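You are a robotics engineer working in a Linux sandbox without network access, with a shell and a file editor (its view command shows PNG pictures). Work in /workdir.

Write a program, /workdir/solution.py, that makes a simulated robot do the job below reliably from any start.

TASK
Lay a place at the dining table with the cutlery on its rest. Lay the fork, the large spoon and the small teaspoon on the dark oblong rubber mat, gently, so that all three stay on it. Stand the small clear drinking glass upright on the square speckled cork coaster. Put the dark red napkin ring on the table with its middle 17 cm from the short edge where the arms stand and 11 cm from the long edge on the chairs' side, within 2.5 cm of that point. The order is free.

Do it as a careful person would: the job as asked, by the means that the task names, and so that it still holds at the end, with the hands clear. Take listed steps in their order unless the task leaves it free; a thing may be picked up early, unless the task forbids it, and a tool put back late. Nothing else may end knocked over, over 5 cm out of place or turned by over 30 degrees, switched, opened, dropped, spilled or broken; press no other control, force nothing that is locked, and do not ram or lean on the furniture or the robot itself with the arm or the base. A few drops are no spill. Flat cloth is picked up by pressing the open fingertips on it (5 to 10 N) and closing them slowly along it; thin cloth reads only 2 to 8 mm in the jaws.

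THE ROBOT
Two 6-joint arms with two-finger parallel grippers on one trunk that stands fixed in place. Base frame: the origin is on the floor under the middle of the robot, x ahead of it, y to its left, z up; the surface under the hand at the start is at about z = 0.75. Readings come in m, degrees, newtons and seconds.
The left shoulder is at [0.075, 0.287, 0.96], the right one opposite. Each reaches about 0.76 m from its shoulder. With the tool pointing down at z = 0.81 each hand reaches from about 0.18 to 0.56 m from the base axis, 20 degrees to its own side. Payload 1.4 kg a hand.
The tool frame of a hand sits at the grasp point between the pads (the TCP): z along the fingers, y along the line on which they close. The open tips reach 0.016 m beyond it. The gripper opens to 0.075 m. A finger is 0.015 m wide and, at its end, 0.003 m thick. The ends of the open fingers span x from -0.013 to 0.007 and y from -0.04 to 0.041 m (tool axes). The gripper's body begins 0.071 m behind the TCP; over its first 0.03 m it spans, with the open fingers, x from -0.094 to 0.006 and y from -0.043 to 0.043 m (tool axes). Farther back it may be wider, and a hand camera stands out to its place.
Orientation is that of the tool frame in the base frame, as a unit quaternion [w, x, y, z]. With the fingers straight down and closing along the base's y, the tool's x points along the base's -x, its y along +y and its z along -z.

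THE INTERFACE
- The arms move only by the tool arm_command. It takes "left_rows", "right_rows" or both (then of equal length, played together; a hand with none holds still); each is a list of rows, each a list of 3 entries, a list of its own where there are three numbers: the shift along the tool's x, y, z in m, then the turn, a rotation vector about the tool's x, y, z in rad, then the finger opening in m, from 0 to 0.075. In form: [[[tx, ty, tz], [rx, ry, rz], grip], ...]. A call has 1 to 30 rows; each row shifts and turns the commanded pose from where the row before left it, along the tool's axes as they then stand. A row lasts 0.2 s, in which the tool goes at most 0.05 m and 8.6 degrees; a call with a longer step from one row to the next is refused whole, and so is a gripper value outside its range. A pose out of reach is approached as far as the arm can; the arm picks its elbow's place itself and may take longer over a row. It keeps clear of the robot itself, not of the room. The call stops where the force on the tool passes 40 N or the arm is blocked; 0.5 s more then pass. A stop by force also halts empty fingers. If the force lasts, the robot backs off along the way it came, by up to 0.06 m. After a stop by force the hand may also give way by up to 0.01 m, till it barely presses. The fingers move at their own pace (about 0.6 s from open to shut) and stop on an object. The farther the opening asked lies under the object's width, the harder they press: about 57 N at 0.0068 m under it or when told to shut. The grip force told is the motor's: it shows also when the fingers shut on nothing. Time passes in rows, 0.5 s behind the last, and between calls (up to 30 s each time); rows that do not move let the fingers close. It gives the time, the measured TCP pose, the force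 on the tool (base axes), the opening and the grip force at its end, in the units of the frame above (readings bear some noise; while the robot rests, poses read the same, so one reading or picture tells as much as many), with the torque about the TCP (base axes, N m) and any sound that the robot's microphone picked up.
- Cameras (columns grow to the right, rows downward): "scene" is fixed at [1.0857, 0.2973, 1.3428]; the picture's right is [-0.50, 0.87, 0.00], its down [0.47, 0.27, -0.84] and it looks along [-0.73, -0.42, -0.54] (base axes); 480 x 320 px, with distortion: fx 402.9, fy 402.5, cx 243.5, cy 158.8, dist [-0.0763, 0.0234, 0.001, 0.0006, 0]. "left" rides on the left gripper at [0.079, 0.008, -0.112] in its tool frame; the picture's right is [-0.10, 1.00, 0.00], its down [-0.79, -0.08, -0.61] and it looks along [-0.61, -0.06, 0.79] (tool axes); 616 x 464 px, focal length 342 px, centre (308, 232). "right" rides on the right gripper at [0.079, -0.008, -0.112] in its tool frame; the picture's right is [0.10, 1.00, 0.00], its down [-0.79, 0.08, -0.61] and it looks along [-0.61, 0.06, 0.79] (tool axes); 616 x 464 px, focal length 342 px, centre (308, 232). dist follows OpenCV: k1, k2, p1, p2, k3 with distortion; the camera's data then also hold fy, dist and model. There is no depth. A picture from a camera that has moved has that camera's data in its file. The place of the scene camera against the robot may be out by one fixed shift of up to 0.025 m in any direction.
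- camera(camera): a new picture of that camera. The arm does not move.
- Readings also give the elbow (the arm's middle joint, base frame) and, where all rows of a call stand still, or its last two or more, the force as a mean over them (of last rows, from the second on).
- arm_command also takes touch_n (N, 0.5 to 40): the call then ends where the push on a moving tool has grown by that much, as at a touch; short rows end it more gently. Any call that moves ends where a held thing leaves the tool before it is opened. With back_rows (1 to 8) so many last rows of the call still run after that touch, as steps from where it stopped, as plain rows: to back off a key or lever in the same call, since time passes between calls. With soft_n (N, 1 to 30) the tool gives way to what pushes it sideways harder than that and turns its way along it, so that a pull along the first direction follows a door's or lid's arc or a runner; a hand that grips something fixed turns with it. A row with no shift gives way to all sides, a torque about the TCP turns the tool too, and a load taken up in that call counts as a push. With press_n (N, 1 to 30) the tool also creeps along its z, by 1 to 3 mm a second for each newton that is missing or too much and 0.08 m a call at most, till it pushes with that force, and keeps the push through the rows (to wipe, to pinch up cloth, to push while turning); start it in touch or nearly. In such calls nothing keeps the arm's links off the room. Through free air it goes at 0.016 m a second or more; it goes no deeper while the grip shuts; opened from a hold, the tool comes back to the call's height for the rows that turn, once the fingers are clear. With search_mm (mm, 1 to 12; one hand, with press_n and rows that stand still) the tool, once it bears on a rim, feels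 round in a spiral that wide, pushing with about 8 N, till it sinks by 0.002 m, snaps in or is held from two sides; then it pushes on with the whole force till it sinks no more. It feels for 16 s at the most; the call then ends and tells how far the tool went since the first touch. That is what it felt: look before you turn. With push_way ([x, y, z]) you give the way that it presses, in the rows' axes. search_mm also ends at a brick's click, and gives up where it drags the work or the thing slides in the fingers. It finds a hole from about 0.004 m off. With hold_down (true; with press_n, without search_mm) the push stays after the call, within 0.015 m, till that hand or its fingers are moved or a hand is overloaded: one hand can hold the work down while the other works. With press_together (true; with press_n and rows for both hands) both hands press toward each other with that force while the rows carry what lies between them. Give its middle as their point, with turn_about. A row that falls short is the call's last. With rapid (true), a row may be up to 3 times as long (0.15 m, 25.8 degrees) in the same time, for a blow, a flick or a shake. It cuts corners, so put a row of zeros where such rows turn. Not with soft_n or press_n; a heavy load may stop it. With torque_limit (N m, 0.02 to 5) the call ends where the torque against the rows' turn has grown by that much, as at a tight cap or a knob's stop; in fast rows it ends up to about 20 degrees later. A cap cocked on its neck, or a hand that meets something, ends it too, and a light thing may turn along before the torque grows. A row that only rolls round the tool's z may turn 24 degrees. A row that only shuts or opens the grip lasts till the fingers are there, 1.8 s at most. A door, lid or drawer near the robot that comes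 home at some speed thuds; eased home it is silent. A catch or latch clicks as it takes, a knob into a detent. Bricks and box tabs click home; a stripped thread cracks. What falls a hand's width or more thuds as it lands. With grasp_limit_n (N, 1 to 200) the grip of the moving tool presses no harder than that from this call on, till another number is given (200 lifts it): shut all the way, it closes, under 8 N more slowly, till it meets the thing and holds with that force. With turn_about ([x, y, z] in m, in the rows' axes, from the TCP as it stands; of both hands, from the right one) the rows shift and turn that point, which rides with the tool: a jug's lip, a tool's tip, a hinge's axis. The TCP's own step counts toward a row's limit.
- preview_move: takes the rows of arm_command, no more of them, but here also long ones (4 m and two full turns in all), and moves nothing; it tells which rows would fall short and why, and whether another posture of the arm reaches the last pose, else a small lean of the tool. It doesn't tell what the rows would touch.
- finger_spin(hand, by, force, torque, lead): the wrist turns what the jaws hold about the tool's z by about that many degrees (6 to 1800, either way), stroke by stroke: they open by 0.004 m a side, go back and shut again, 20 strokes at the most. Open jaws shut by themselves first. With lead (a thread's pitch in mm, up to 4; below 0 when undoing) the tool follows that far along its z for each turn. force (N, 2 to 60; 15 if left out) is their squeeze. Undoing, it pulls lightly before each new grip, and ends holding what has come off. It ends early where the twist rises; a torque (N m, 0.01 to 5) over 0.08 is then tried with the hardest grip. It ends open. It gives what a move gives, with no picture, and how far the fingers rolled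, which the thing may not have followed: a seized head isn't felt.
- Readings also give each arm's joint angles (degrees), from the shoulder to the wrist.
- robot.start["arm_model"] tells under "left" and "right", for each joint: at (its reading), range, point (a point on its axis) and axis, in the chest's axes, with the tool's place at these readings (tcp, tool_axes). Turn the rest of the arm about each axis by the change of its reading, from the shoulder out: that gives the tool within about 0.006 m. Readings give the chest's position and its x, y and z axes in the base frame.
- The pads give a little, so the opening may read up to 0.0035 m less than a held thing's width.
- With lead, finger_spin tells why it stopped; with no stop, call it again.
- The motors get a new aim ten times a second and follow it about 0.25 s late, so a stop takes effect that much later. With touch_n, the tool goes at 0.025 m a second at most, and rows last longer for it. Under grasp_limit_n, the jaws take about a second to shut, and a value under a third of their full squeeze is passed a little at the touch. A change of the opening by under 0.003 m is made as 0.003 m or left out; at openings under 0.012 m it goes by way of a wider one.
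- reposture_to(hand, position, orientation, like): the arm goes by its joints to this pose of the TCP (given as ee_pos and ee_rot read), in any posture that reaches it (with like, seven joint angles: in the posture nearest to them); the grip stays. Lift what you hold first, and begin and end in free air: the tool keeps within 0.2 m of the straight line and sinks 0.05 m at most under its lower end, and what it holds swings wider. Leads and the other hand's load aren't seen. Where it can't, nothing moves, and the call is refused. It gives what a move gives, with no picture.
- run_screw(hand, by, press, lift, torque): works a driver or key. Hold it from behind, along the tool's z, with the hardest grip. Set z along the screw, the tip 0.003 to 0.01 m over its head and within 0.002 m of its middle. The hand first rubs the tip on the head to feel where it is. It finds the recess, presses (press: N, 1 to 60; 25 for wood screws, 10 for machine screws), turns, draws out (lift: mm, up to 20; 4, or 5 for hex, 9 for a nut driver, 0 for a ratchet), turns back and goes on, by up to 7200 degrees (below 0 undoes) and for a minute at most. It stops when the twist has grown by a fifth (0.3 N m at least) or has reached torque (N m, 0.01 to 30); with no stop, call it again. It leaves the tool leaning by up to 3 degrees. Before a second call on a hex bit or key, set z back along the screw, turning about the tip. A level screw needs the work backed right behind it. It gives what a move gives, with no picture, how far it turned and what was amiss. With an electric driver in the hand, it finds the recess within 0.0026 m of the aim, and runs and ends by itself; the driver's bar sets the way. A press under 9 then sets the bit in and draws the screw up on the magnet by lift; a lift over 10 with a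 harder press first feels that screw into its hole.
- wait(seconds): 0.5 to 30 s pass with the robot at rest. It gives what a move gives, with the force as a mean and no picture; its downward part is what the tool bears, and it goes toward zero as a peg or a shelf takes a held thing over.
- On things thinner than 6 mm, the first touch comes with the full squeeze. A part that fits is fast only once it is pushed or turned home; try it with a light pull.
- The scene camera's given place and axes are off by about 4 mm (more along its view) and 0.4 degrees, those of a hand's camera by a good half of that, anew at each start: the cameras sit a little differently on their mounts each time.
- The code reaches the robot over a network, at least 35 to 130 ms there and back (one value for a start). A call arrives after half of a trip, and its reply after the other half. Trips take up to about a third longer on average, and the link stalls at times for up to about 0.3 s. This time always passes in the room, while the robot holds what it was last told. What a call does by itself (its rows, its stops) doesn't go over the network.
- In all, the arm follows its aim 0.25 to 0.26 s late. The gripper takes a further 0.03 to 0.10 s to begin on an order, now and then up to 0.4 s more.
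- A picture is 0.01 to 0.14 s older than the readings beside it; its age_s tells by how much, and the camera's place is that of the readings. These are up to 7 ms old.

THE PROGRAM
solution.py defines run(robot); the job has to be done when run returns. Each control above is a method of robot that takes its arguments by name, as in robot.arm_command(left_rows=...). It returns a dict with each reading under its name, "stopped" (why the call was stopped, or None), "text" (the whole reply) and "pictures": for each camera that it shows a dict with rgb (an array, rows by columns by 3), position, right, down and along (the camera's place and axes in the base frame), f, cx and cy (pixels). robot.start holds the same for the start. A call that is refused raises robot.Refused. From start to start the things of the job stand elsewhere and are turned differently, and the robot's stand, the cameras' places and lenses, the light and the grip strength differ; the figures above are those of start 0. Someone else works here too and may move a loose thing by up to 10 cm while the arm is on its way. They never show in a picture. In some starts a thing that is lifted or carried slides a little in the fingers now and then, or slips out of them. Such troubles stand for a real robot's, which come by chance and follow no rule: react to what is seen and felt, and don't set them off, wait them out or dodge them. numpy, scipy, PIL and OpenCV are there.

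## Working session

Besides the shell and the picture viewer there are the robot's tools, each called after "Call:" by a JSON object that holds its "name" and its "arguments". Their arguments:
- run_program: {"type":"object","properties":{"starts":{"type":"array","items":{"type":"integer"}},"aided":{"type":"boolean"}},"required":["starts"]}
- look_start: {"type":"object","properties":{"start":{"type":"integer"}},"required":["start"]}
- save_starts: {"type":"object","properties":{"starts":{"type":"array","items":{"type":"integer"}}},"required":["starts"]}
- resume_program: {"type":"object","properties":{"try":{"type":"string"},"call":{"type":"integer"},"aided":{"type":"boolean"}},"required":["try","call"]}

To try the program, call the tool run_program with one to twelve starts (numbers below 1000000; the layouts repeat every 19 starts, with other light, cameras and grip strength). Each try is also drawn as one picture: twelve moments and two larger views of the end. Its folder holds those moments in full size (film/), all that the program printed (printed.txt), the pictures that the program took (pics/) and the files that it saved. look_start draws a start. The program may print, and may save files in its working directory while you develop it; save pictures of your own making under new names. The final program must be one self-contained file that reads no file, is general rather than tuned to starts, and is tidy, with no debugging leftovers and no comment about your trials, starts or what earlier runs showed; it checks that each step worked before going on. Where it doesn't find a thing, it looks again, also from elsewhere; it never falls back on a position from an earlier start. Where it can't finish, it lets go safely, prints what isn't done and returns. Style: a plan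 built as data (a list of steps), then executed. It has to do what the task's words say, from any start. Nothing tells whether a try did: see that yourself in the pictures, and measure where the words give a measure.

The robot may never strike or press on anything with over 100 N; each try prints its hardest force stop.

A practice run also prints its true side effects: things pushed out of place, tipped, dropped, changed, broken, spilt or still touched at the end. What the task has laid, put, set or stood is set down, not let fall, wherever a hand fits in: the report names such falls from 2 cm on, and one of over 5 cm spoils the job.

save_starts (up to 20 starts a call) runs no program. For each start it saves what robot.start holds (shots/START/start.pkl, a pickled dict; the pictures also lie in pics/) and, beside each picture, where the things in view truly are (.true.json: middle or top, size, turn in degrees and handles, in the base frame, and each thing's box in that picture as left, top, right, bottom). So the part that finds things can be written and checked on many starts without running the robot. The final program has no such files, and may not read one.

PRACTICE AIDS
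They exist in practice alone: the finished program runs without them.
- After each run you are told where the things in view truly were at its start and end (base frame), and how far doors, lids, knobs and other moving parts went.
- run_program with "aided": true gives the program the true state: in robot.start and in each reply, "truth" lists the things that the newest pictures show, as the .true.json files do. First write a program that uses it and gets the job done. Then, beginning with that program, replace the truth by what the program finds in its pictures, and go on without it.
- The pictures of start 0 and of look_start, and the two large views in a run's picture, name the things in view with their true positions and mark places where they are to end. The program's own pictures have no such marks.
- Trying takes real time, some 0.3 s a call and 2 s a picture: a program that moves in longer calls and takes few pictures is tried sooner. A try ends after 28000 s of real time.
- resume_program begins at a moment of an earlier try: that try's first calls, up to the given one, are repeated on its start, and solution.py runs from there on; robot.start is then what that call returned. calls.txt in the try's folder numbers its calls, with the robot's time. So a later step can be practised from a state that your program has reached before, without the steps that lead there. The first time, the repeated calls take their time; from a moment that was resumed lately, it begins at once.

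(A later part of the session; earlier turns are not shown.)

View /workdir/v/a.png

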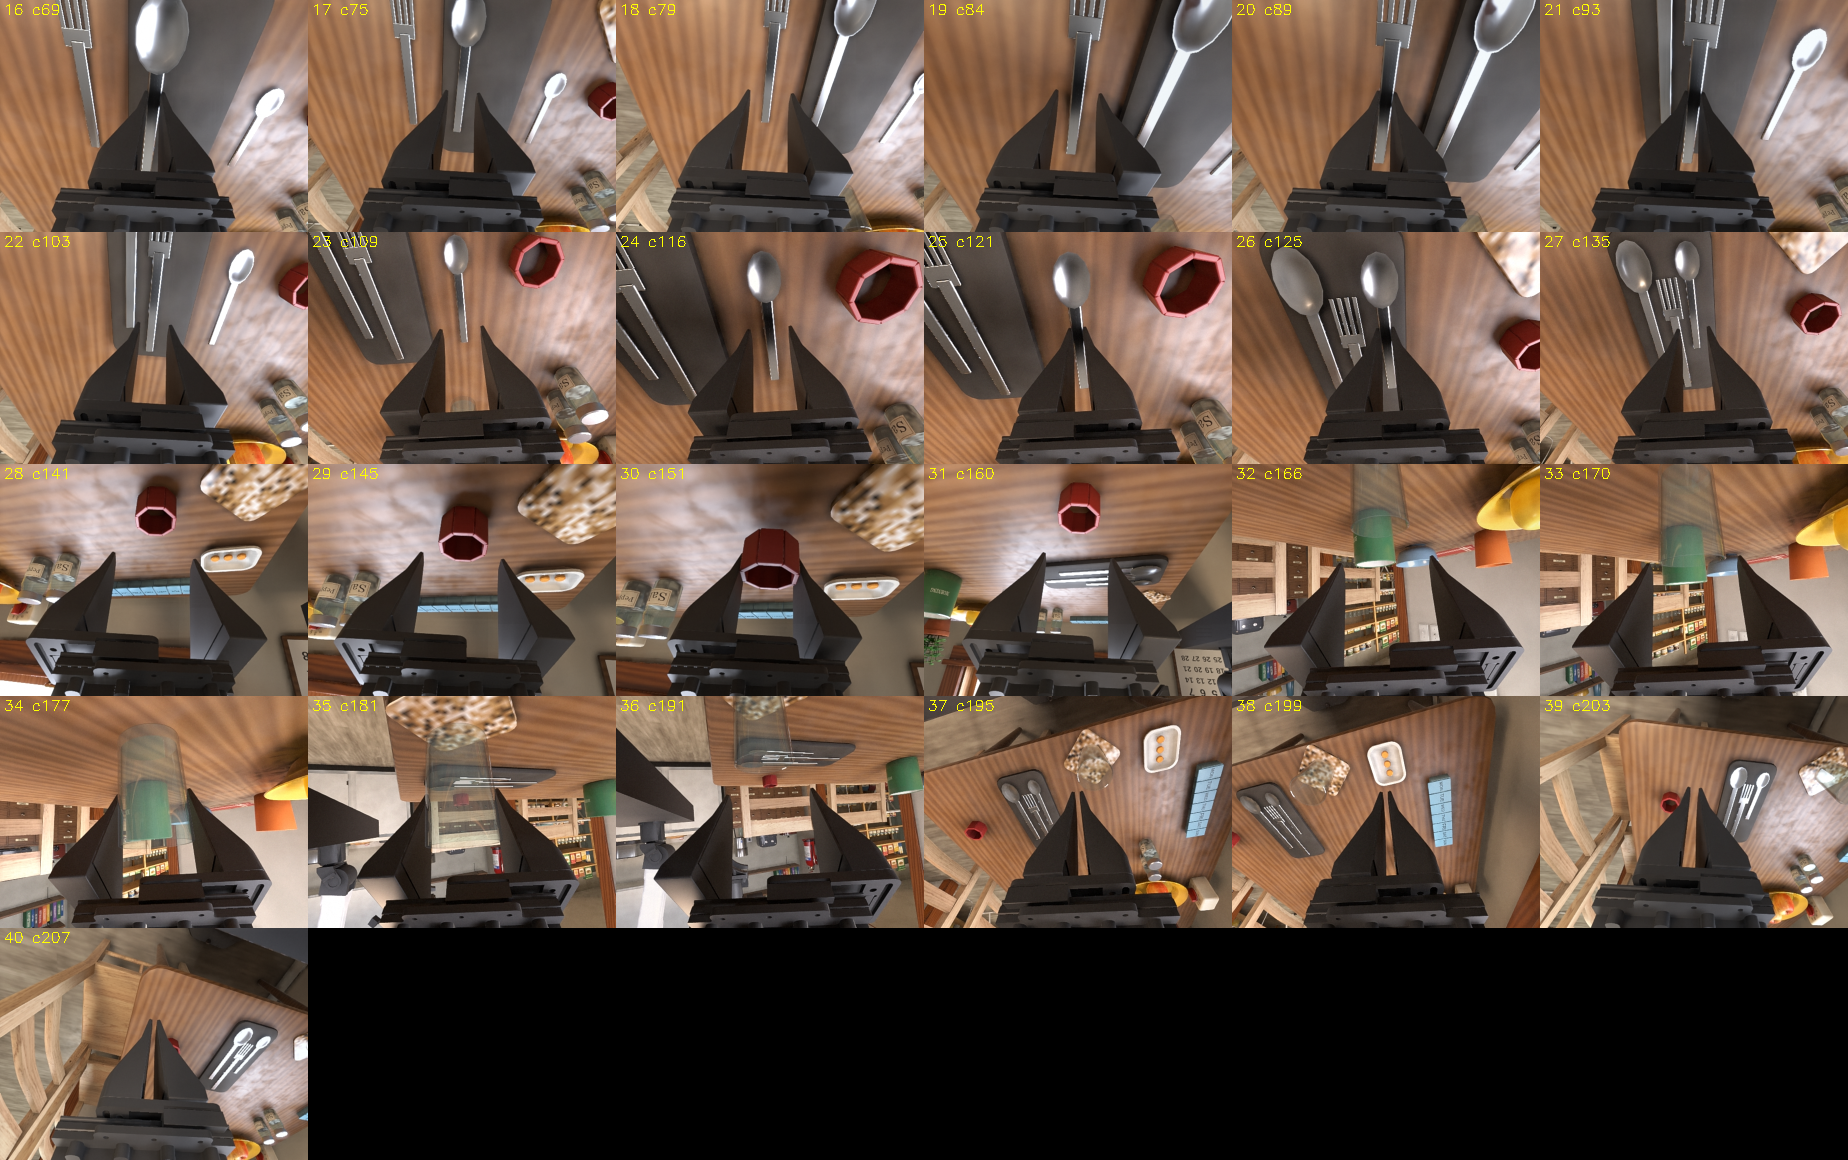

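```bash
cd /workdir && ls runs && wc -l src/*.py && cat build.py rec.py && cat src/a_head.py src/b_kin.py
```

```text
002_start0
003_start0
003_start6
004_start8
005_start21
005_start26
005_start31
005_start33
005_start34
005_start36
005_start51
006_start19
006_start20
006_start22
006_start45
006_start50
006_start52
007_start19
008_start19
009_start19
  113 src/a_head.py
   89 src/b_kin.py
  337 src/c_view.py
  127 src/d_table.py
   77 src/e_arm.py
  109 src/f_plan.py
  275 src/g_job.py
 1127 total
import glob,sys
mode=sys.argv[1] if len(sys.argv)>1 else 'core'
text=''.join(open(f).read() for f in sorted(glob.glob('/workdir/src/*.py')))
dev=text+open('/workdir/rec.py').read()
open('/workdir/core.py','w').write(dev)
if mode=='dev': open('/workdir/solution.py','w').write(dev+''.join(open(f).read() for f in sys.argv[2:]))
if mode=='final': open('/workdir/solution.py','w').write(''.join(l for l in text.splitlines(True) if '#DEV' not in l))


import pickle
class Recorder:
    def __init__(s,robot): s.r=robot; s.start=robot.start; s.Refused=robot.Refused; s.log=[]
    def __getattr__(s,name):
        def call(**k):
            try: r=getattr(s.r,name)(**k)
            except s.Refused as e: s.log.append((name,k,str(e))); raise
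            s.log.append((name,k,r)); return r
        return call
    def save(s): pickle.dump((s.start,s.log),open('rec.pkl','wb')); open('dev.txt','w').write('\n'.join(DEVLOG)+'\n')
DEVLOG=[]
def dev(*a): DEVLOG.append(' '.join(map(str,a)))
def state(arm,target):
    t=twist_between(target,arm.tool);r=next(x[2] for x in arm.robot.log[::-1] if not isinstance(x[2],str) and 'left_ee_pos' in x[2])
    return 'd%s r%s F%s w%.1f'%(np.round(t[:3]*1000,1).tolist(),np.round(np.degrees(t[3:]),1).tolist(),np.round(r[arm.side+'_ft_force']).astype(int).tolist(),arm.opening*1000)
"""Lay a place: cutlery on the mat, the glass on the coaster, the napkin ring at its spot.

The hands first survey the table. The outlines in these pictures give both the places of the things
and the error of each arm's readings. Then every step of PLAN is done, looked at, and redone if need be.
"""
from dataclasses import dataclass, field, replace
from itertools import islice, product

import cv2
import numpy as np
from scipy import ndimage
from scipy.spatial.transform import Rotation

TABLE_Z = 0.75
UP = np.array([0.0, 0.0, 1.0])
FULL_OPENING = 0.075
TIP = np.array([0.004, 0.0, 0.016])       # the fingertips in the tool frame


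class Trouble(Exception):
    """A move or a check did not come out as it should."""


# ---------------------------------------------------------------- poses (4 x 4, single or stacked)

def turn(rotvec):
    rotvec = np.asarray(rotvec, float)
    return Rotation.from_rotvec(rotvec.reshape(-1, 3)).as_matrix().reshape(rotvec.shape + (3,))


def rotvec(axes):
    return Rotation.from_matrix(axes.reshape(-1, 3, 3)).as_rotvec().reshape(axes.shape[:-1])


def pose(position, axes):
    position = np.asarray(position, float)
    result = np.zeros(np.broadcast_shapes(position.shape[:-1], axes.shape[:-2]) + (4, 4))
    result[..., :3, :3], result[..., :3, 3], result[..., 3, 3] = axes, position, 1
    return result


def hand_axes(yaw, tilt, roll=0.0):
    """Fingers down, leaning forward by tilt about their closing line, sideways by roll, and turned by yaw."""
    return (turn(np.multiply.outer(yaw, UP)) @ turn(np.multiply.outer(roll, [1, 0, 0]))
            @ turn(np.multiply.outer(np.pi - tilt, [0, 1, 0])))


def shifted(frame, shift):
    return pose(frame[..., :3, 3] + shift, frame[..., :3, :3])


def twisted(frame, twist):
    """The pose shifted by twist[:3] and turned in place by twist[3:], both in base axes."""
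    return pose(frame[..., :3, 3] + twist[..., :3], turn(twist[..., 3:]) @ frame[..., :3, :3])


def twist_between(start, end):
    spin = rotvec(end[..., :3, :3] @ np.swapaxes(start[..., :3, :3], -1, -2))
    return np.concatenate([end[..., :3, 3] - start[..., :3, 3], spin], -1)


def transform(frame, points):
    return points @ np.swapaxes(frame[..., :3, :3], -1, -2) + frame[..., None, :3, 3]


def line(start, end, step=0.005):
    """Poses from start to end, at most step apart."""
    twist = twist_between(start, end)
    return twisted(start, np.outer(np.linspace(0, 1, int(extent(twist) / step) + 2), twist))


def extent(twist):
    """The length of a move, with a degree counted as 4 mm."""
    return np.maximum(np.linalg.norm(twist[..., :3], axis=-1), np.linalg.norm(twist[..., 3:], axis=-1) * 0.23)


def heading(angle):
    return np.stack([np.cos(angle), np.sin(angle), np.zeros_like(angle)], -1)


def wrap(angle, period=2 * np.pi):
    return (angle + period / 2) % period - period / 2


def unit(vectors):
    return vectors / np.maximum(np.linalg.norm(vectors, axis=-1, keepdims=True), 1e-12)


# ---------------------------------------------------------------- the hand's shape

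FINGER_SECTIONS = [(0.016, -0.004, 0.003), (-0.005, -0.015, 0.008), (-0.030, -0.038, 0.015),
                   (-0.060, -0.088, 0.025), (-0.082, -0.094, 0.025)]      # tool z, far x, thickness
PALM = [(-0.094, 0.008), (-0.050, 0.050), (-0.105, -0.064)]
WRIST = [(-0.076, -0.012), (-0.032, 0.032), (-0.200, -0.105)]
CAMERA = [(0.066, 0.108), (-0.028, 0.028), (-0.145, -0.103)]


def box_points(spans, count=2):
    return np.stack(np.meshgrid(*[np.linspace(*span, count) for span in spans]), -1).reshape(-1, 3)


def finger_sections(opening):
    """The corners of both fingers' cross-sections in the tool frame: [finger, section, corner, xyz]."""
    return np.array([[[(x, sign * (opening / 2 + y), z) for x in (far, 0.008) for y in (0, thickness)]
                      for z, far, thickness in FINGER_SECTIONS] for sign in (-1, 1)])


def hand_points(opening):
    """Points all over the hand, in the tool frame."""
    corners = finger_sections(opening)
    rings = np.linspace(corners[:, :-1], corners[:, 1:], 3, endpoint=False)
    fingers = np.linspace(rings[..., :2, :], rings[..., 2:, :], 4).reshape(-1, 3)
    return np.vstack([fingers, box_points(PALM, 5), box_points(WRIST, 3), box_points(CAMERA, 4)])


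# ---------------------------------------------------------------- kinematics

class Chain:
    """One arm's joints, and the error between the pose that is read and the true one."""

    ERROR_SPREAD = np.r_[np.radians([0.7, 1, 1, 2, 2, 2]), [0.003] * 3, np.radians([2.5] * 3)]

    def __init__(self, start, side):
        model = start["arm_model"][side]
        chest = pose(start["chest position"], np.array(start["chest axes"]).T)
        self.real = [i for i, axis in enumerate(model["axis"]) if any(axis)]
        self.rest = np.radians(model["at"])[self.real]
        self.limits = np.radians(model["range"])[self.real]
        self.points = transform(chest, np.array(model["point"])[self.real])
        self.axes = unit(np.array(model["axis"])[self.real] @ chest[:3, :3].T)
        self.tool = chest @ pose(model["tcp"], turn(rotvec(np.array(model["tool_axes"]).T)))
        self.error = np.zeros(12)       # joint offsets, then a shift and a turn in the tool's axes

    def forward(self, joints):
        """The tool's pose and its Jacobian."""
        link = np.broadcast_to(np.eye(4), joints.shape[:-1] + (4, 4))
        axes, points = [], []
        for i, (axis, point) in enumerate(zip(self.axes, self.points)):
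            axes.append(link[..., :3, :3] @ axis)
            points.append(link[..., :3, :3] @ point + link[..., :3, 3])
            spin = turn(np.multiply.outer(joints[..., i] - self.rest[i], axis))
            link = link @ pose(point - spin @ point, spin)
        tool, axes, points = link @ self.tool, np.stack(axes, -2), np.stack(points, -2)
        jacobian = np.concatenate([np.cross(axes, tool[..., None, :3, 3] - points), axes], -1)
        return tool, np.swapaxes(jacobian, -1, -2)

    def wrist(self, tools):
        """Where the wrist is, seen from the first joint."""
        local = np.linalg.inv(self.tool)[None, :3] @ np.r_[self.points[5], 1]
        return transform(tools, local)[..., 0, :] - self.points[0]

    def guess(self, tools):
        bearing, resting = (np.arctan2(wrist[..., 1], wrist[..., 0]) for wrist in map(self.wrist, (tools, self.tool)))
        joints = np.zeros(tools.shape[:-2] + (6,)) + np.radians([0, 25, 95, 45, 90, 0])
        joints[..., 0] = self.rest[0] + (bearing - resting) * self.axes[0, 2]
        return joints

    def inverse(self, tools, joints=None, rounds=18):
        """Joint angles for these poses, and how far (rad) they stay from their ends; below 0 if out of reach."""
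        joints = self.guess(tools) if joints is None else joints
        scale = np.array([1, 1, 1, 0.2, 0.2, 0.2])
        for _ in range(rounds):
            reached, jacobian = self.forward(joints)
            miss, jacobian = twist_between(reached, tools) * scale, jacobian * scale[:, None]
            if np.abs(miss).max() < 1e-4:
                break
            flipped = np.swapaxes(jacobian, -1, -2)
            step = np.linalg.solve(flipped @ jacobian + 2e-5 * np.eye(6), flipped @ miss[..., None])[..., 0]
            joints = joints + step / np.maximum(1, np.abs(step).max(-1, keepdims=True) / 0.5)
            joints[..., 2] = np.maximum(joints[..., 2], np.radians(20))
        slack = np.minimum(joints - self.limits[:, 0], self.limits[:, 1] - joints).min(-1)
        slack = np.minimum(slack, (joints[..., 2] - np.radians(24)) / 2)
        return joints, np.where(np.abs(miss).max(-1) < 1e-3, slack, -1.0)

    def error_effect(self, joints):
        """The matrix that turns self.error into a twist of the tool."""
        tool, jacobian = self.forward(joints)
        mount = np.zeros_like(jacobian)
        mount[..., :3, :3] = mount[..., 3:, 3:] = tool[..., :3, :3]
        return np.concatenate([jacobian, mount], -1)

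    def true_pose(self, read, joints):
        return twisted(read, self.error_effect(joints) @ self.error)

    def solve(self, tools):
        """For true poses: the joint angles that have to be read there, and their slack."""
        joints, slack = self.inverse(tools, rounds=6)
        for rounds in (2, 10):
            joints, slack = self.inverse(twisted(tools, -self.error_effect(joints) @ self.error), joints, rounds)
        return joints, slack

    def yaw(self, tool):
        """The hand's yaw, counted so that the wrist can turn from any one value straight to any other."""
        offset = tool[..., :2, 3] - self.points[0, :2]
        bearing = np.arctan2(offset[..., 1], offset[..., 0])
        return bearing + wrap(np.arctan2(-tool[..., 0, 1], tool[..., 1, 1]) - bearing)


def read_state(reply, side, chain):
    """The tool's pose and the joint angles in a reply."""
    axes = Rotation.from_quat(np.roll(reply[side + "_ee_rot"], -1)).as_matrix()
    return pose(reply[side + "_ee_pos"], axes), np.radians(reply[side + "_joint angles"])[chain.real]
```

```bash
cd /workdir && cat src/c_view.py src/d_table.py
```

```text
# ---------------------------------------------------------------- pictures

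class View:
    """A picture from a hand's camera, as four channels: redness, brightness, blueness, yellowness."""

    WOBBLE_SPREAD = np.r_[[0.0007] * 3, np.radians([0.25] * 3)]

    def __init__(self, picture, chain, read, joints, opening):
        self.chain, self.read, self.effect = chain, read, chain.error_effect(joints)
        self.wobble = np.zeros(6)       # what the arm's steady error leaves unexplained in this picture
        axes = np.array([picture["right"], picture["down"], picture["along"]]).T
        self.mount = np.linalg.inv(read) @ pose(picture["position"], turn(rotvec(axes)))
        self.focal, self.centre = picture["f"], np.array([picture["cx"], picture["cy"]]) - 0.5
        self.update()
        red, green, blue = cv2.split(np.log(cv2.GaussianBlur(picture["rgb"].astype(np.float32), (0, 0), 0.8) + 8))
        self.channels = np.dstack([red - green, green, blue, green - blue])
        self.channels[self.hand_mask(opening)] = np.nan

    def update(self):
        self.tool = twisted(self.read, self.effect @ self.chain.error + self.wobble)
        self.camera = self.tool @ self.mount
        self.eye = self.camera[:3, 3]

    def project(self, points):
        """Pixels and depths of points in the base frame."""
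        local = (points - self.eye) @ self.camera[:3, :3]
        depth = np.maximum(local[..., 2:], 1e-3)
        return local[..., :2] / depth * self.focal + self.centre, depth[..., 0]

    def hand_mask(self, opening):
        mask = np.zeros(self.channels.shape[:2], np.uint8)
        parts = [box_points(PALM)] + [finger[i:i + 2].reshape(-1, 3) for finger in finger_sections(opening)
                                      for i in range(len(finger) - 1)]
        for part in parts:
            pixels, _ = self.project(transform(self.tool, part))
            cv2.fillConvexPoly(mask, cv2.convexHull(np.int32(pixels)), 1)
        return cv2.dilate(mask, cv2.getStructuringElement(cv2.MORPH_ELLIPSE, (15, 15))) > 0

    def cue(self, weights):
        return self.channels @ np.float32(weights)


def sample(image, pixels):
    """The image at these pixels (at least two leading axes); NaN outside it."""
    grid = np.clip(pixels, -10, 1e4).astype(np.float32).reshape(-1, pixels.shape[-2], 2)
    values = cv2.remap(image, grid, None, cv2.INTER_LINEAR, borderValue=(np.nan,) * 4)
    return values.reshape(pixels.shape[:-1] + image.shape[2:])


def ground_grid(low, high, step, z=0.0):
    xs, ys = np.meshgrid(np.arange(low[0], high[0], step), np.arange(low[1], high[1], step), indexing="ij")
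    return np.dstack([xs, ys, np.full_like(xs, z)])


# ---------------------------------------------------------------- the things and their outlines

def rounded_rectangle(length, width, radius):
    angles = np.linspace(0, np.pi / 2, 6) + np.arange(4)[:, None] * np.pi / 2
    centres = np.array([[1, 1], [-1, 1], [-1, -1], [1, -1]]) * [length / 2 - radius, width / 2 - radius]
    return (centres[:, None] + radius * heading(angles)[..., :2]).reshape(-1, 2)


def spoon_outline(length, handle, bowl_length, bowl_width):
    neck = np.pi - np.arcsin(handle / bowl_width)
    bowl = heading(np.linspace(-neck, neck, 20))[:, :2] * [bowl_length / 2, bowl_width / 2]
    return np.vstack([[[-length / 2, handle / 2], [-length / 2, -handle / 2]], bowl + [(length - bowl_length) / 2, 0]])


def fork_outline(length, handle, head_length, head_width):
    neck = length / 2 - head_length
    side = np.array([[-length / 2, -handle / 2], [neck, -handle / 2], [neck, -head_width / 2],
                     [length / 2, -head_width / 2]])
    return np.vstack([side, side[::-1] * [1, -1]])


@dataclass(eq=False)
class Thing:
    """Something on the table. Its cue (weights on a view's channels) rises by about 1 at its outline, outward."""

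    name: str
    height: float
    cue: tuple
    place: np.ndarray = None        # x, y and yaw; None while it is not known
    floor: float = TABLE_Z
    ceiling: float = np.inf         # a rise beyond this is the edge of something else
    sure: float = 0.62              # the share of its outline that has to be seen on edges
    small: bool = True              # whether it is put on other things, and not they on it
    closed: bool = True             # whether the outline goes all the way round
    width: float = 0.0              # between the jaws
    play: float = 0.022             # how much wider the jaws open for it
    squeeze: float = 200.0          # the limit of the grip's force

    @property
    def size(self):
        return 2 * np.linalg.norm(self.footprint()[:, :2] - self.place[:2], axis=1).max()

    def frame(self):
        return pose([*self.place[:2], self.floor], turn(self.place[2] * UP))

    def contrast(self, view):
        return view.cue(self.cue)

    def depth(self, points):
        """How far these points lie inside its footprint; below 0 outside."""
        corners = self.footprint()[:, :2]
        sides = np.roll(corners, -1, 0) - corners
        offsets = points[..., None, :2] - corners
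        share = np.clip(np.sum(offsets * sides, -1) / np.sum(sides * sides, -1), 0, 1)
        distance = np.linalg.norm(offsets - share[..., None] * sides, axis=-1).min(-1)
        bearings = np.arctan2(offsets[..., 1], offsets[..., 0])
        winding = wrap(np.roll(bearings, -1, -1) - bearings).sum(-1)
        return np.where(np.abs(winding) > 1, distance, -distance)


@dataclass(eq=False)
class Flat(Thing):
    """A flat thing with a counterclockwise outline."""

    corners: np.ndarray = None
    edge: tuple = (0.0, 0.0)        # heights of the outline where it faces the camera, and where not
    yaws: np.ndarray = field(default_factory=lambda: np.arange(-180, 180, 3))

    def __post_init__(self):
        corners = np.vstack([self.corners, self.corners[:1]]) if self.closed else self.corners[:3] * 0.45
        sides = np.diff(corners, axis=0)
        ends = np.r_[0, np.cumsum(np.linalg.norm(sides, axis=1))]
        along = (np.arange(120) + 0.5) / 120 * ends[-1]
        side = np.searchsorted(ends, along) - 1
        self.tangents = np.c_[unit(sides)[side], np.zeros(120)]
        self.points = np.c_[corners[side], np.zeros(120)] + self.tangents * (along - ends[side])[:, None]
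        self.weights = np.ones(120)

    def outline(self, eye, margin=0.0):
        """Points of the outline as seen from eye, and its tangents there."""
        frame = self.frame()
        points, tangents = transform(frame, self.points), self.tangents @ frame[:3, :3].T
        outward = np.cross(tangents, UP)
        facing = np.sum(outward * (eye - points), -1) > 0
        return points + margin * outward + np.outer(np.where(facing, *self.edge), UP), tangents

    def footprint(self):
        return transform(self.frame(), np.c_[self.corners, np.zeros(len(self.corners))])

    def response(self, views, low, high, blur):
        """How well the outline fits on a grid of places: the grid, the fit and the best yaw."""
        step = max(0.002, blur * 0.7)
        grid = ground_grid(low, high, step, self.floor + self.edge[1])
        slopes, total = np.zeros(grid.shape[:2] + (2,)), np.full(grid.shape[:2], 1e-6)
        for view in views:
            pixels, depth = view.project(grid)
            top = ndimage.gaussian_filter(sample(self.contrast(view), pixels), blur / step * 0.6, truncate=2.5)
            slope = np.dstack(np.gradient(top)) * 2.5 * blur / step
            weight = np.isfinite(slope).all(-1) / np.maximum(depth, 0.25) ** 2
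            slope = np.nan_to_num(slope / np.sqrt(0.25 + np.sum(slope ** 2, -1, keepdims=True)))
            slopes, total = slopes + slope * weight[..., None], total + weight
        slopes = np.float32(slopes / total[..., None])
        best, best_yaw = np.full(total.shape, -1.0), np.zeros(total.shape)
        for yaw in np.radians(self.yaws):
            spin = turn(yaw * UP)
            cells = np.round((self.points @ spin.T)[:, :2] / step).astype(int)
            first = np.minimum(cells.min(0), 0)
            normals = np.cross(self.tangents @ spin.T, UP) * self.weights[:, None] / self.weights.sum()
            kernel = np.zeros((*(np.maximum(cells.max(0), 0) - first + 1), 2), np.float32)
            np.add.at(kernel, tuple((cells - first).T), normals[:, :2])
            fit = sum(cv2.filter2D(slopes[..., i], -1, kernel[..., i], anchor=(-int(first[1]), -int(first[0])),
                                   borderType=cv2.BORDER_CONSTANT) for i in range(2))
            best_yaw[fit > best] = yaw
            best = np.maximum(best, fit)
        return grid, best, best_yaw


@dataclass(eq=False)
class Cutlery(Flat):
    balance: float = 0.0            # where it is gripped, from its middle toward its head
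    cue_on_mat = (0, -2.0, 0, 0)

    def __post_init__(self):
        super().__post_init__()
        plain = (np.abs(self.tangents[:, 0]) > 0.999) & (np.abs(self.points[:, 1]) < self.width * 0.51)
        self.weights = np.where(plain, 1.0, 2.0)
        self.points[~plain & (self.points[:, 0] > 0), 2] = max(0.0, self.height * 0.8 - self.edge[1])

    def contrast(self, view):
        return view.cue(self.cue if self.floor < TABLE_Z + 0.01 else self.cue_on_mat)


@dataclass(eq=False)
class Round(Thing):
    """An upright thing with a round, perhaps tapering wall."""

    radii: tuple = (0.0, 0.0)       # of its outline, at the foot and at the top
    foot: float = 0.0               # the height where its outline begins
    wall: float = 0.0               # how far it reaches beyond its outline
    weights = np.ones(48)

    def outline(self, eye, margin=0.0, centres=None):
        """Points of the silhouette as seen from eye, and its tangents there."""
        centres = np.array([*self.place[:2], self.floor]) if centres is None else centres
        offset, taper = eye - centres, (self.radii[1] - self.radii[0]) / self.height
        bearing = np.arctan2(offset[..., 1:2], offset[..., :1])
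        distance = np.linalg.norm(offset[..., :2], axis=-1, keepdims=True)
        half = np.arccos(np.clip((self.radii[0] + taper * offset[..., 2:]) / (distance + 1e-9), 0, 1))
        share, ones = (np.arange(12) + 0.5) / 12, np.ones(12)
        angles = bearing + np.concatenate([half * (2 * share - 1), half * ones,
                                           half + (2 * np.pi - 2 * half) * share, -half * ones], -1)
        heights = self.foot + np.r_[0 * ones, share, ones, share[::-1]][:, None] * (self.height - self.foot)
        outward, rising = heading(angles), np.repeat([0, 1, 0, -1], 12)[:, None]
        points = centres[..., None, :] + outward * (self.radii[0] + taper * heights + margin) + heights * UP
        return points, np.where(rising == 0, np.cross(UP, outward), rising * (UP + taper * outward))

    def footprint(self):
        return np.r_[self.place[:2], self.floor] + (max(self.radii) + self.wall) * heading(np.arange(16) * np.pi / 8)

    def response(self, views, low, high, blur):
        grid = ground_grid(low, high, 0.005, self.floor)
        total, count = np.zeros(grid.shape[:2]), np.zeros(grid.shape[:2])
        for view in views:
            pixels, normals, scale = project_outline(view, *self.outline(view.eye, centres=grid))
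            cue, across = cv2.blur(self.contrast(view), (3, 3)), normals * scale[..., None] * 0.004
            rise = sample(cue, pixels + across) - sample(cue, pixels - across)
            total += np.nansum(np.clip(rise, -0.7, 0.7) * (np.abs(rise) < self.ceiling), -1) / 0.7
            count += np.isfinite(rise).sum(-1)
        return grid, total / np.maximum(count, len(self.weights)), np.zeros(total.shape)


def project_outline(view, points, tangents):
    """An outline's pixels, its outward normals in the picture, and the pixels per metre there."""
    pixels, depth = view.project(points)
    along = unit(view.project(points + 1e-3 * tangents)[0] - pixels)
    return pixels, along[..., ::-1] * [-1, 1], view.focal / depth


def make_things():
    metal = (4.0, 0, -0.25, 0)
    things = [
        Flat("table", 0.0, (-5.0, 0, 0, 0), corners=np.array([[0, 1], [0, 0], [1, 0], [1, 1]]), edge=(-0.025, 0),
             yaws=np.arange(-16, 17, 2), small=False, closed=False),
        Flat("mat", 0.012, (4.0, 1.2, 0, 0), corners=rounded_rectangle(0.2475, 0.108, 0.02), edge=(0.0034, 0.0096),
             yaws=np.arange(-90, 90, 3), small=False),
        Flat("coaster", 0.006, (0, -2.5, 0, 0), corners=rounded_rectangle(0.09, 0.09, 0.012), edge=(0.003, 0.0045),
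             yaws=np.arange(-45, 45, 5), small=False),
        Flat("pill box", 0.022, (3.0, 0, 0, 0), corners=rounded_rectangle(0.21, 0.042, 0.003), edge=(0.001, 0.022),
             yaws=np.arange(-90, 90, 3), small=False),
        Cutlery("fork", 0.004, metal, corners=fork_outline(0.185, 0.012, 0.052, 0.024), edge=(0.001, 0.0026),
                width=0.012, balance=0.0),
        Cutlery("spoon", 0.007, metal, corners=spoon_outline(0.184, 0.012, 0.052, 0.036), edge=(0.001, 0.003),
                width=0.012, balance=0.018),
        Cutlery("teaspoon", 0.005, metal, corners=spoon_outline(0.135, 0.010, 0.038, 0.026), edge=(0.001, 0.0026),
                width=0.010, balance=0.010),
        Round("ring", 0.03, (-2.0, 0, 0, 0), radii=(0.0217, 0.0217), wall=0.002, width=0.044, squeeze=25),
        Round("glass", 0.085, (10.0, 0, 0, 0), ceiling=1.8, radii=(0.0205, 0.0283), foot=0.005, wall=0.002,
              width=0.056, squeeze=25),
    ]
    return {thing.name: thing for thing in things}


# ---------------------------------------------------------------- fitting outlines to pictures

def find_edges(thing, view, reach):
    """For each point of the outline the strongest edge within reach (m) of it."""
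    points, tangents = thing.outline(view.eye)
    pixels, normals, scale = project_outline(view, points, tangents)
    span = np.clip(reach * scale, 2.5, 60)[:, None]
    offsets = np.linspace(-1, 1, 41) * span
    half_step = normals[:, None] * np.maximum(1.5, span / 10)[..., None]
    cue, spots = thing.contrast(view), pixels[:, None] + normals[:, None] * offsets[..., None]
    rise = sample(cue, spots + half_step) - sample(cue, spots - half_step)
    seen = np.isfinite(rise[:, 20])
    best = np.argmax(np.nan_to_num(rise) * np.exp(-0.4 * (offsets / span) ** 2), 1)
    index = np.arange(len(points))
    strength = np.nan_to_num(rise[index, best]) * (seen & ~np.any(np.abs(rise) > thing.ceiling, 1))
    return dict(points=points, normals=normals, scale=scale, miss=offsets[index, best], seen=seen,
                strength=np.clip(strength / 0.35 - 0.3, 0, 1))


def agreement(thing, views):
    """The share of the visible outline that lies on edges, and the share that is visible at all."""
    hits = count = 0.0
    seen = np.zeros(len(thing.weights), bool)
    for view in views:
        edges = find_edges(thing, view, 0.004)
        near = np.abs(edges["miss"]) < np.maximum(1.8, 0.0022 * edges["scale"])
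        hits += np.sum(thing.weights * edges["strength"] * near)
        count += np.sum(thing.weights * edges["seen"])
        seen |= edges["seen"]
    return hits / max(count, 1), np.average(seen, weights=thing.weights)


def fit(things, views, reaches, calibrate=False):
    """Move the outlines onto the edges; with calibrate, find the arms' errors along with them."""
    chains = list({view.chain: None for view in views}) if calibrate else []
    blocks = [(thing, np.array([0.02, 0.02, 0.2]), None) for thing in things]
    blocks += [(chain, Chain.ERROR_SPREAD, "error") for chain in chains]
    blocks += [(view, View.WOBBLE_SPREAD, "wobble") for view in views if calibrate]
    ends = np.cumsum([len(spread) for _, spread, _ in blocks])
    columns = {owner: slice(end - len(spread), end) for (owner, spread, _), end in zip(blocks, ends)}
    prior = np.concatenate([spread for _, spread, _ in blocks]) ** -2.0
    for reach in reaches:
        rows, misses, weights, softness = [], [], [], []
        for view in views:
            for thing in things:
                edges = find_edges(thing, view, reach)
                used = edges["strength"] > 0
                points, normals, scale = edges["points"][used], edges["normals"][used], edges["scale"][used]
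                slant = np.sum(normals * (view.project(points)[0] - view.centre), 1) / view.focal
                pull = scale[:, None] * np.c_[normals, -slant] @ view.camera[:3, :3].T
                row = np.zeros((len(points), ends[-1]))
                row[:, columns[thing]] = np.c_[pull[:, :2], np.cross(points - [*thing.place[:2], 0], pull)[:, 2]]
                if isinstance(thing, Round):
                    row[:, columns[thing].stop - 1] = 0
                if calibrate:
                    row[:, columns[view]] = -np.c_[pull, np.cross(points - view.tool[:3, 3], pull)]
                    row[:, columns[view.chain]] = row[:, columns[view]] @ view.effect
                rows.append(row)
                misses.append(edges["miss"][used])
                weights.append(edges["strength"][used] / 2.5 ** 2)
                softness.append(np.maximum(0.8, 0.3 * reach * scale))
        rows, misses, weights, softness = map(np.concatenate, (rows, misses, weights, softness))
        values = np.concatenate([getattr(owner, name) if name else np.zeros(3) for owner, _, name in blocks])
        step = np.zeros(ends[-1])
        for _ in range(4):
            weighted = rows.T * weights / (1 + ((misses - rows @ step) / softness) ** 2)
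            step = np.linalg.solve(weighted @ rows + np.diag(prior), weighted @ misses - prior * values)
        for owner, _, name in blocks:
            setattr(owner, name or "place", getattr(owner, name or "place") + step[columns[owner]])
        for view in views:
            view.update()


def candidates(thing, views, low, high, blur=0.004, count=6):
    """The places where the outline fits best, best first."""
    grid, response, yaws = thing.response(views, low, high, blur)
    peaks = np.argwhere(response == ndimage.maximum_filter(response, 7))
    peaks = sorted(map(tuple, peaks), key=lambda peak: -response[peak])[:count]
    return [np.array([*grid[peak][:2], yaws[peak]]) for peak in peaks]


# ---------------------------------------------------------------- the table and what is on it

class Table:
    """The places of the things, and a map of whatever else stands about."""

    LOW, HIGH = np.array([0.10, -0.46]), np.array([0.90, 0.56])
    CELL, TALLEST = 0.004, 0.12

    def __init__(self):
        self.things = make_things()
        self.grid = ground_grid(self.LOW, self.HIGH, self.CELL, TABLE_Z)
        self.clutter = np.full(self.grid.shape[:2], self.TALLEST)

    def known(self):
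        return [thing for thing in self.things.values() if thing.place is not None]

    def support(self, thing, point):
        """What a thing rests on at this point."""
        for base in (self.things["mat"], self.things["coaster"]):
            if thing.small and base.place is not None and base.depth(point) > 0:
                return base
        return self.things["table"]

    def calibrate(self, views):
        """Find one arm's error by the mat: in any one picture first, then in all of them."""
        mat, chain = self.things["mat"], views[0].chain
        for first in views:
            chain.error = np.zeros(12)
            for view in views:
                view.wobble = np.zeros(6)
                view.update()
            mat.place = candidates(mat, [first], self.LOW, self.HIGH, blur=0.008, count=1)[0]
            fit([mat], [first], (0.03, 0.02, 0.012, 0.006, 0.004), calibrate=True)
            for view in views:
                view.update()
            fit([mat], views, (0.03, 0.03, 0.02, 0.02, 0.012, 0.006, 0.004), calibrate=True)
            if agreement(mat, views)[0] > 0.6:
                return mat.place
        raise Trouble("the mat was not found")

    def survey(self, views_by_arm):
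        """Find the arms' errors, the things and the clutter."""
        mat, views = self.things["mat"], sum(views_by_arm, [])
        places = [self.calibrate(own) for own in views_by_arm]
        mat.place = np.r_[np.mean(places, 0)[:2], places[0][2]]
        fit([mat], views, (0.02, 0.012, 0.006, 0.004), calibrate=True)
        for thing in self.things.values():
            if thing is not mat:
                thing.place = None
        for thing in self.things.values():
            if thing is not mat and self.search(thing, views) and isinstance(thing, Flat):
                fit(self.known(), views, (0.005, 0.004), calibrate=True)
        fit(self.known(), views, (0.004, 0.003, 0.003), calibrate=True)
        self.map_clutter(views_by_arm)

    def try_place(self, thing, views, place, enough=0.5):
        """A copy of the thing fitted from this place on, and how well it agrees with the pictures."""
        trial = replace(thing, place=place)
        base = self.support(thing, place)
        trial.floor = base.floor + base.height
        fit([trial], views, (0.008, 0.006, 0.004, 0.003))
        score, seen = agreement(trial, views)
        taken = any(other.small and other is not thing and other.depth(trial.place) > -0.004
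                    for other in self.known())
        return (0 if taken and thing.small else score * min(1, seen / enough)), trial

    def confirm(self, thing, views):
        """Whether the thing is about where it is expected. If so, its place is refined."""
        score, trial = self.try_place(thing, views, thing.place, enough=0.3)
        if score > thing.sure:
            thing.place, thing.floor = trial.place, trial.floor
        return score > thing.sure

    def search(self, thing, views, around=None):
        """Whether the thing is found, on the whole table or around a point. If so, its place is noted."""
        low, high = (self.LOW, self.HIGH) if around is None else (around[:2] - 0.24, around[:2] + 0.24)
        floors = (0, self.things["mat"].height) if isinstance(thing, Cutlery) else (0,)
        places = [place for floor in floors
                  for place in candidates(replace(thing, floor=TABLE_Z + floor), views, low, high)]
        score, trial = max((self.try_place(thing, views, place) for place in places), key=lambda pair: pair[0])
        if score > thing.sure:
            thing.place, thing.floor = trial.place, trial.floor
        return score > thing.sure

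    def wood(self, views):
        """The table's redness and yellowness in these pictures of one camera, where it is free of glare."""
        top = self.grid[::3, ::3][self.things["mat"].depth(self.grid[::3, ::3]) > -0.16]
        top = top[self.things["mat"].depth(top) < -0.01]
        colours = np.vstack([sample(view.channels, view.project(top[None])[0])[0] for view in views])[:, [0, 3]]
        low, high = np.nanpercentile(colours[:, 0], [55, 85])
        return np.median(colours[(colours[:, 0] > low) & (colours[:, 0] < high)], 0)

    def bare(self, view, wood):
        """The pixels that show the table's top, or a known thing on it. Glare has no edges, things have."""
        smooth = cv2.GaussianBlur(view.channels, (0, 0), 1.2)
        even = np.all(np.hypot(*np.gradient(smooth, axis=(0, 1))) < [0.016, 0.06, 1.0, 0.025], -1)
        tint = smooth[..., [0, 3]] - wood
        count, patches = cv2.connectedComponents(cv2.morphologyEx(np.uint8(even), cv2.MORPH_OPEN, np.ones((7, 7))))
        woody = np.bincount(patches[np.all(np.abs(tint) < [0.1, 0.13], -1)], minlength=count)
        woody[0] = 0
        mask = cv2.dilate(np.where((woody > 400)[patches], np.clip(tint[..., 0] / 0.15 + 1.7, 0, 1), 0),
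                          np.ones((5, 5)))
        for thing in self.known():
            pixels, depth = view.project(thing.outline(view.eye, margin=0.004)[0])
            if thing.closed and depth.min() > 0.02:
                inside = cv2.fillPoly(np.zeros_like(mask), [np.int32(pixels)], 1) > 0
                mask[inside & (np.abs(tint[..., 0] + 0.06) < (0.14 if thing.name == "glass" else np.inf))] = 1
        return cv2.morphologyEx(mask, cv2.MORPH_CLOSE, np.ones((5, 5)))

    def map_clutter(self, views_by_arm):
        """Carve away the space through which the pictures show the bare table; keep what stands on it."""
        levels = np.arange(self.CELL, self.TALLEST, 2 * self.CELL)
        space = self.grid + levels[:, None, None, None] * UP
        free = np.zeros(space.shape[:3])
        for views in views_by_arm:
            wood = self.wood(views)
            for view in views:
                free += np.nan_to_num(sample(self.bare(view, wood), view.project(space)[0]))
        solid = ndimage.binary_opening(free < 0.95, np.ones((1, 3, 3)))
        solid &= ndimage.maximum_filter(solid[:4].any(0), 7)
        for level in range(4, len(levels)):
            solid[level] &= ndimage.maximum_filter(solid[level - 3:level].any(0), 5)
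        self.clutter = np.max(solid * (levels[:, None, None] + self.CELL), 0)
        if self.things["table"].place is not None:
            self.clutter[self.grid[..., 0] < self.things["table"].place[0] + 0.01] = 0
```

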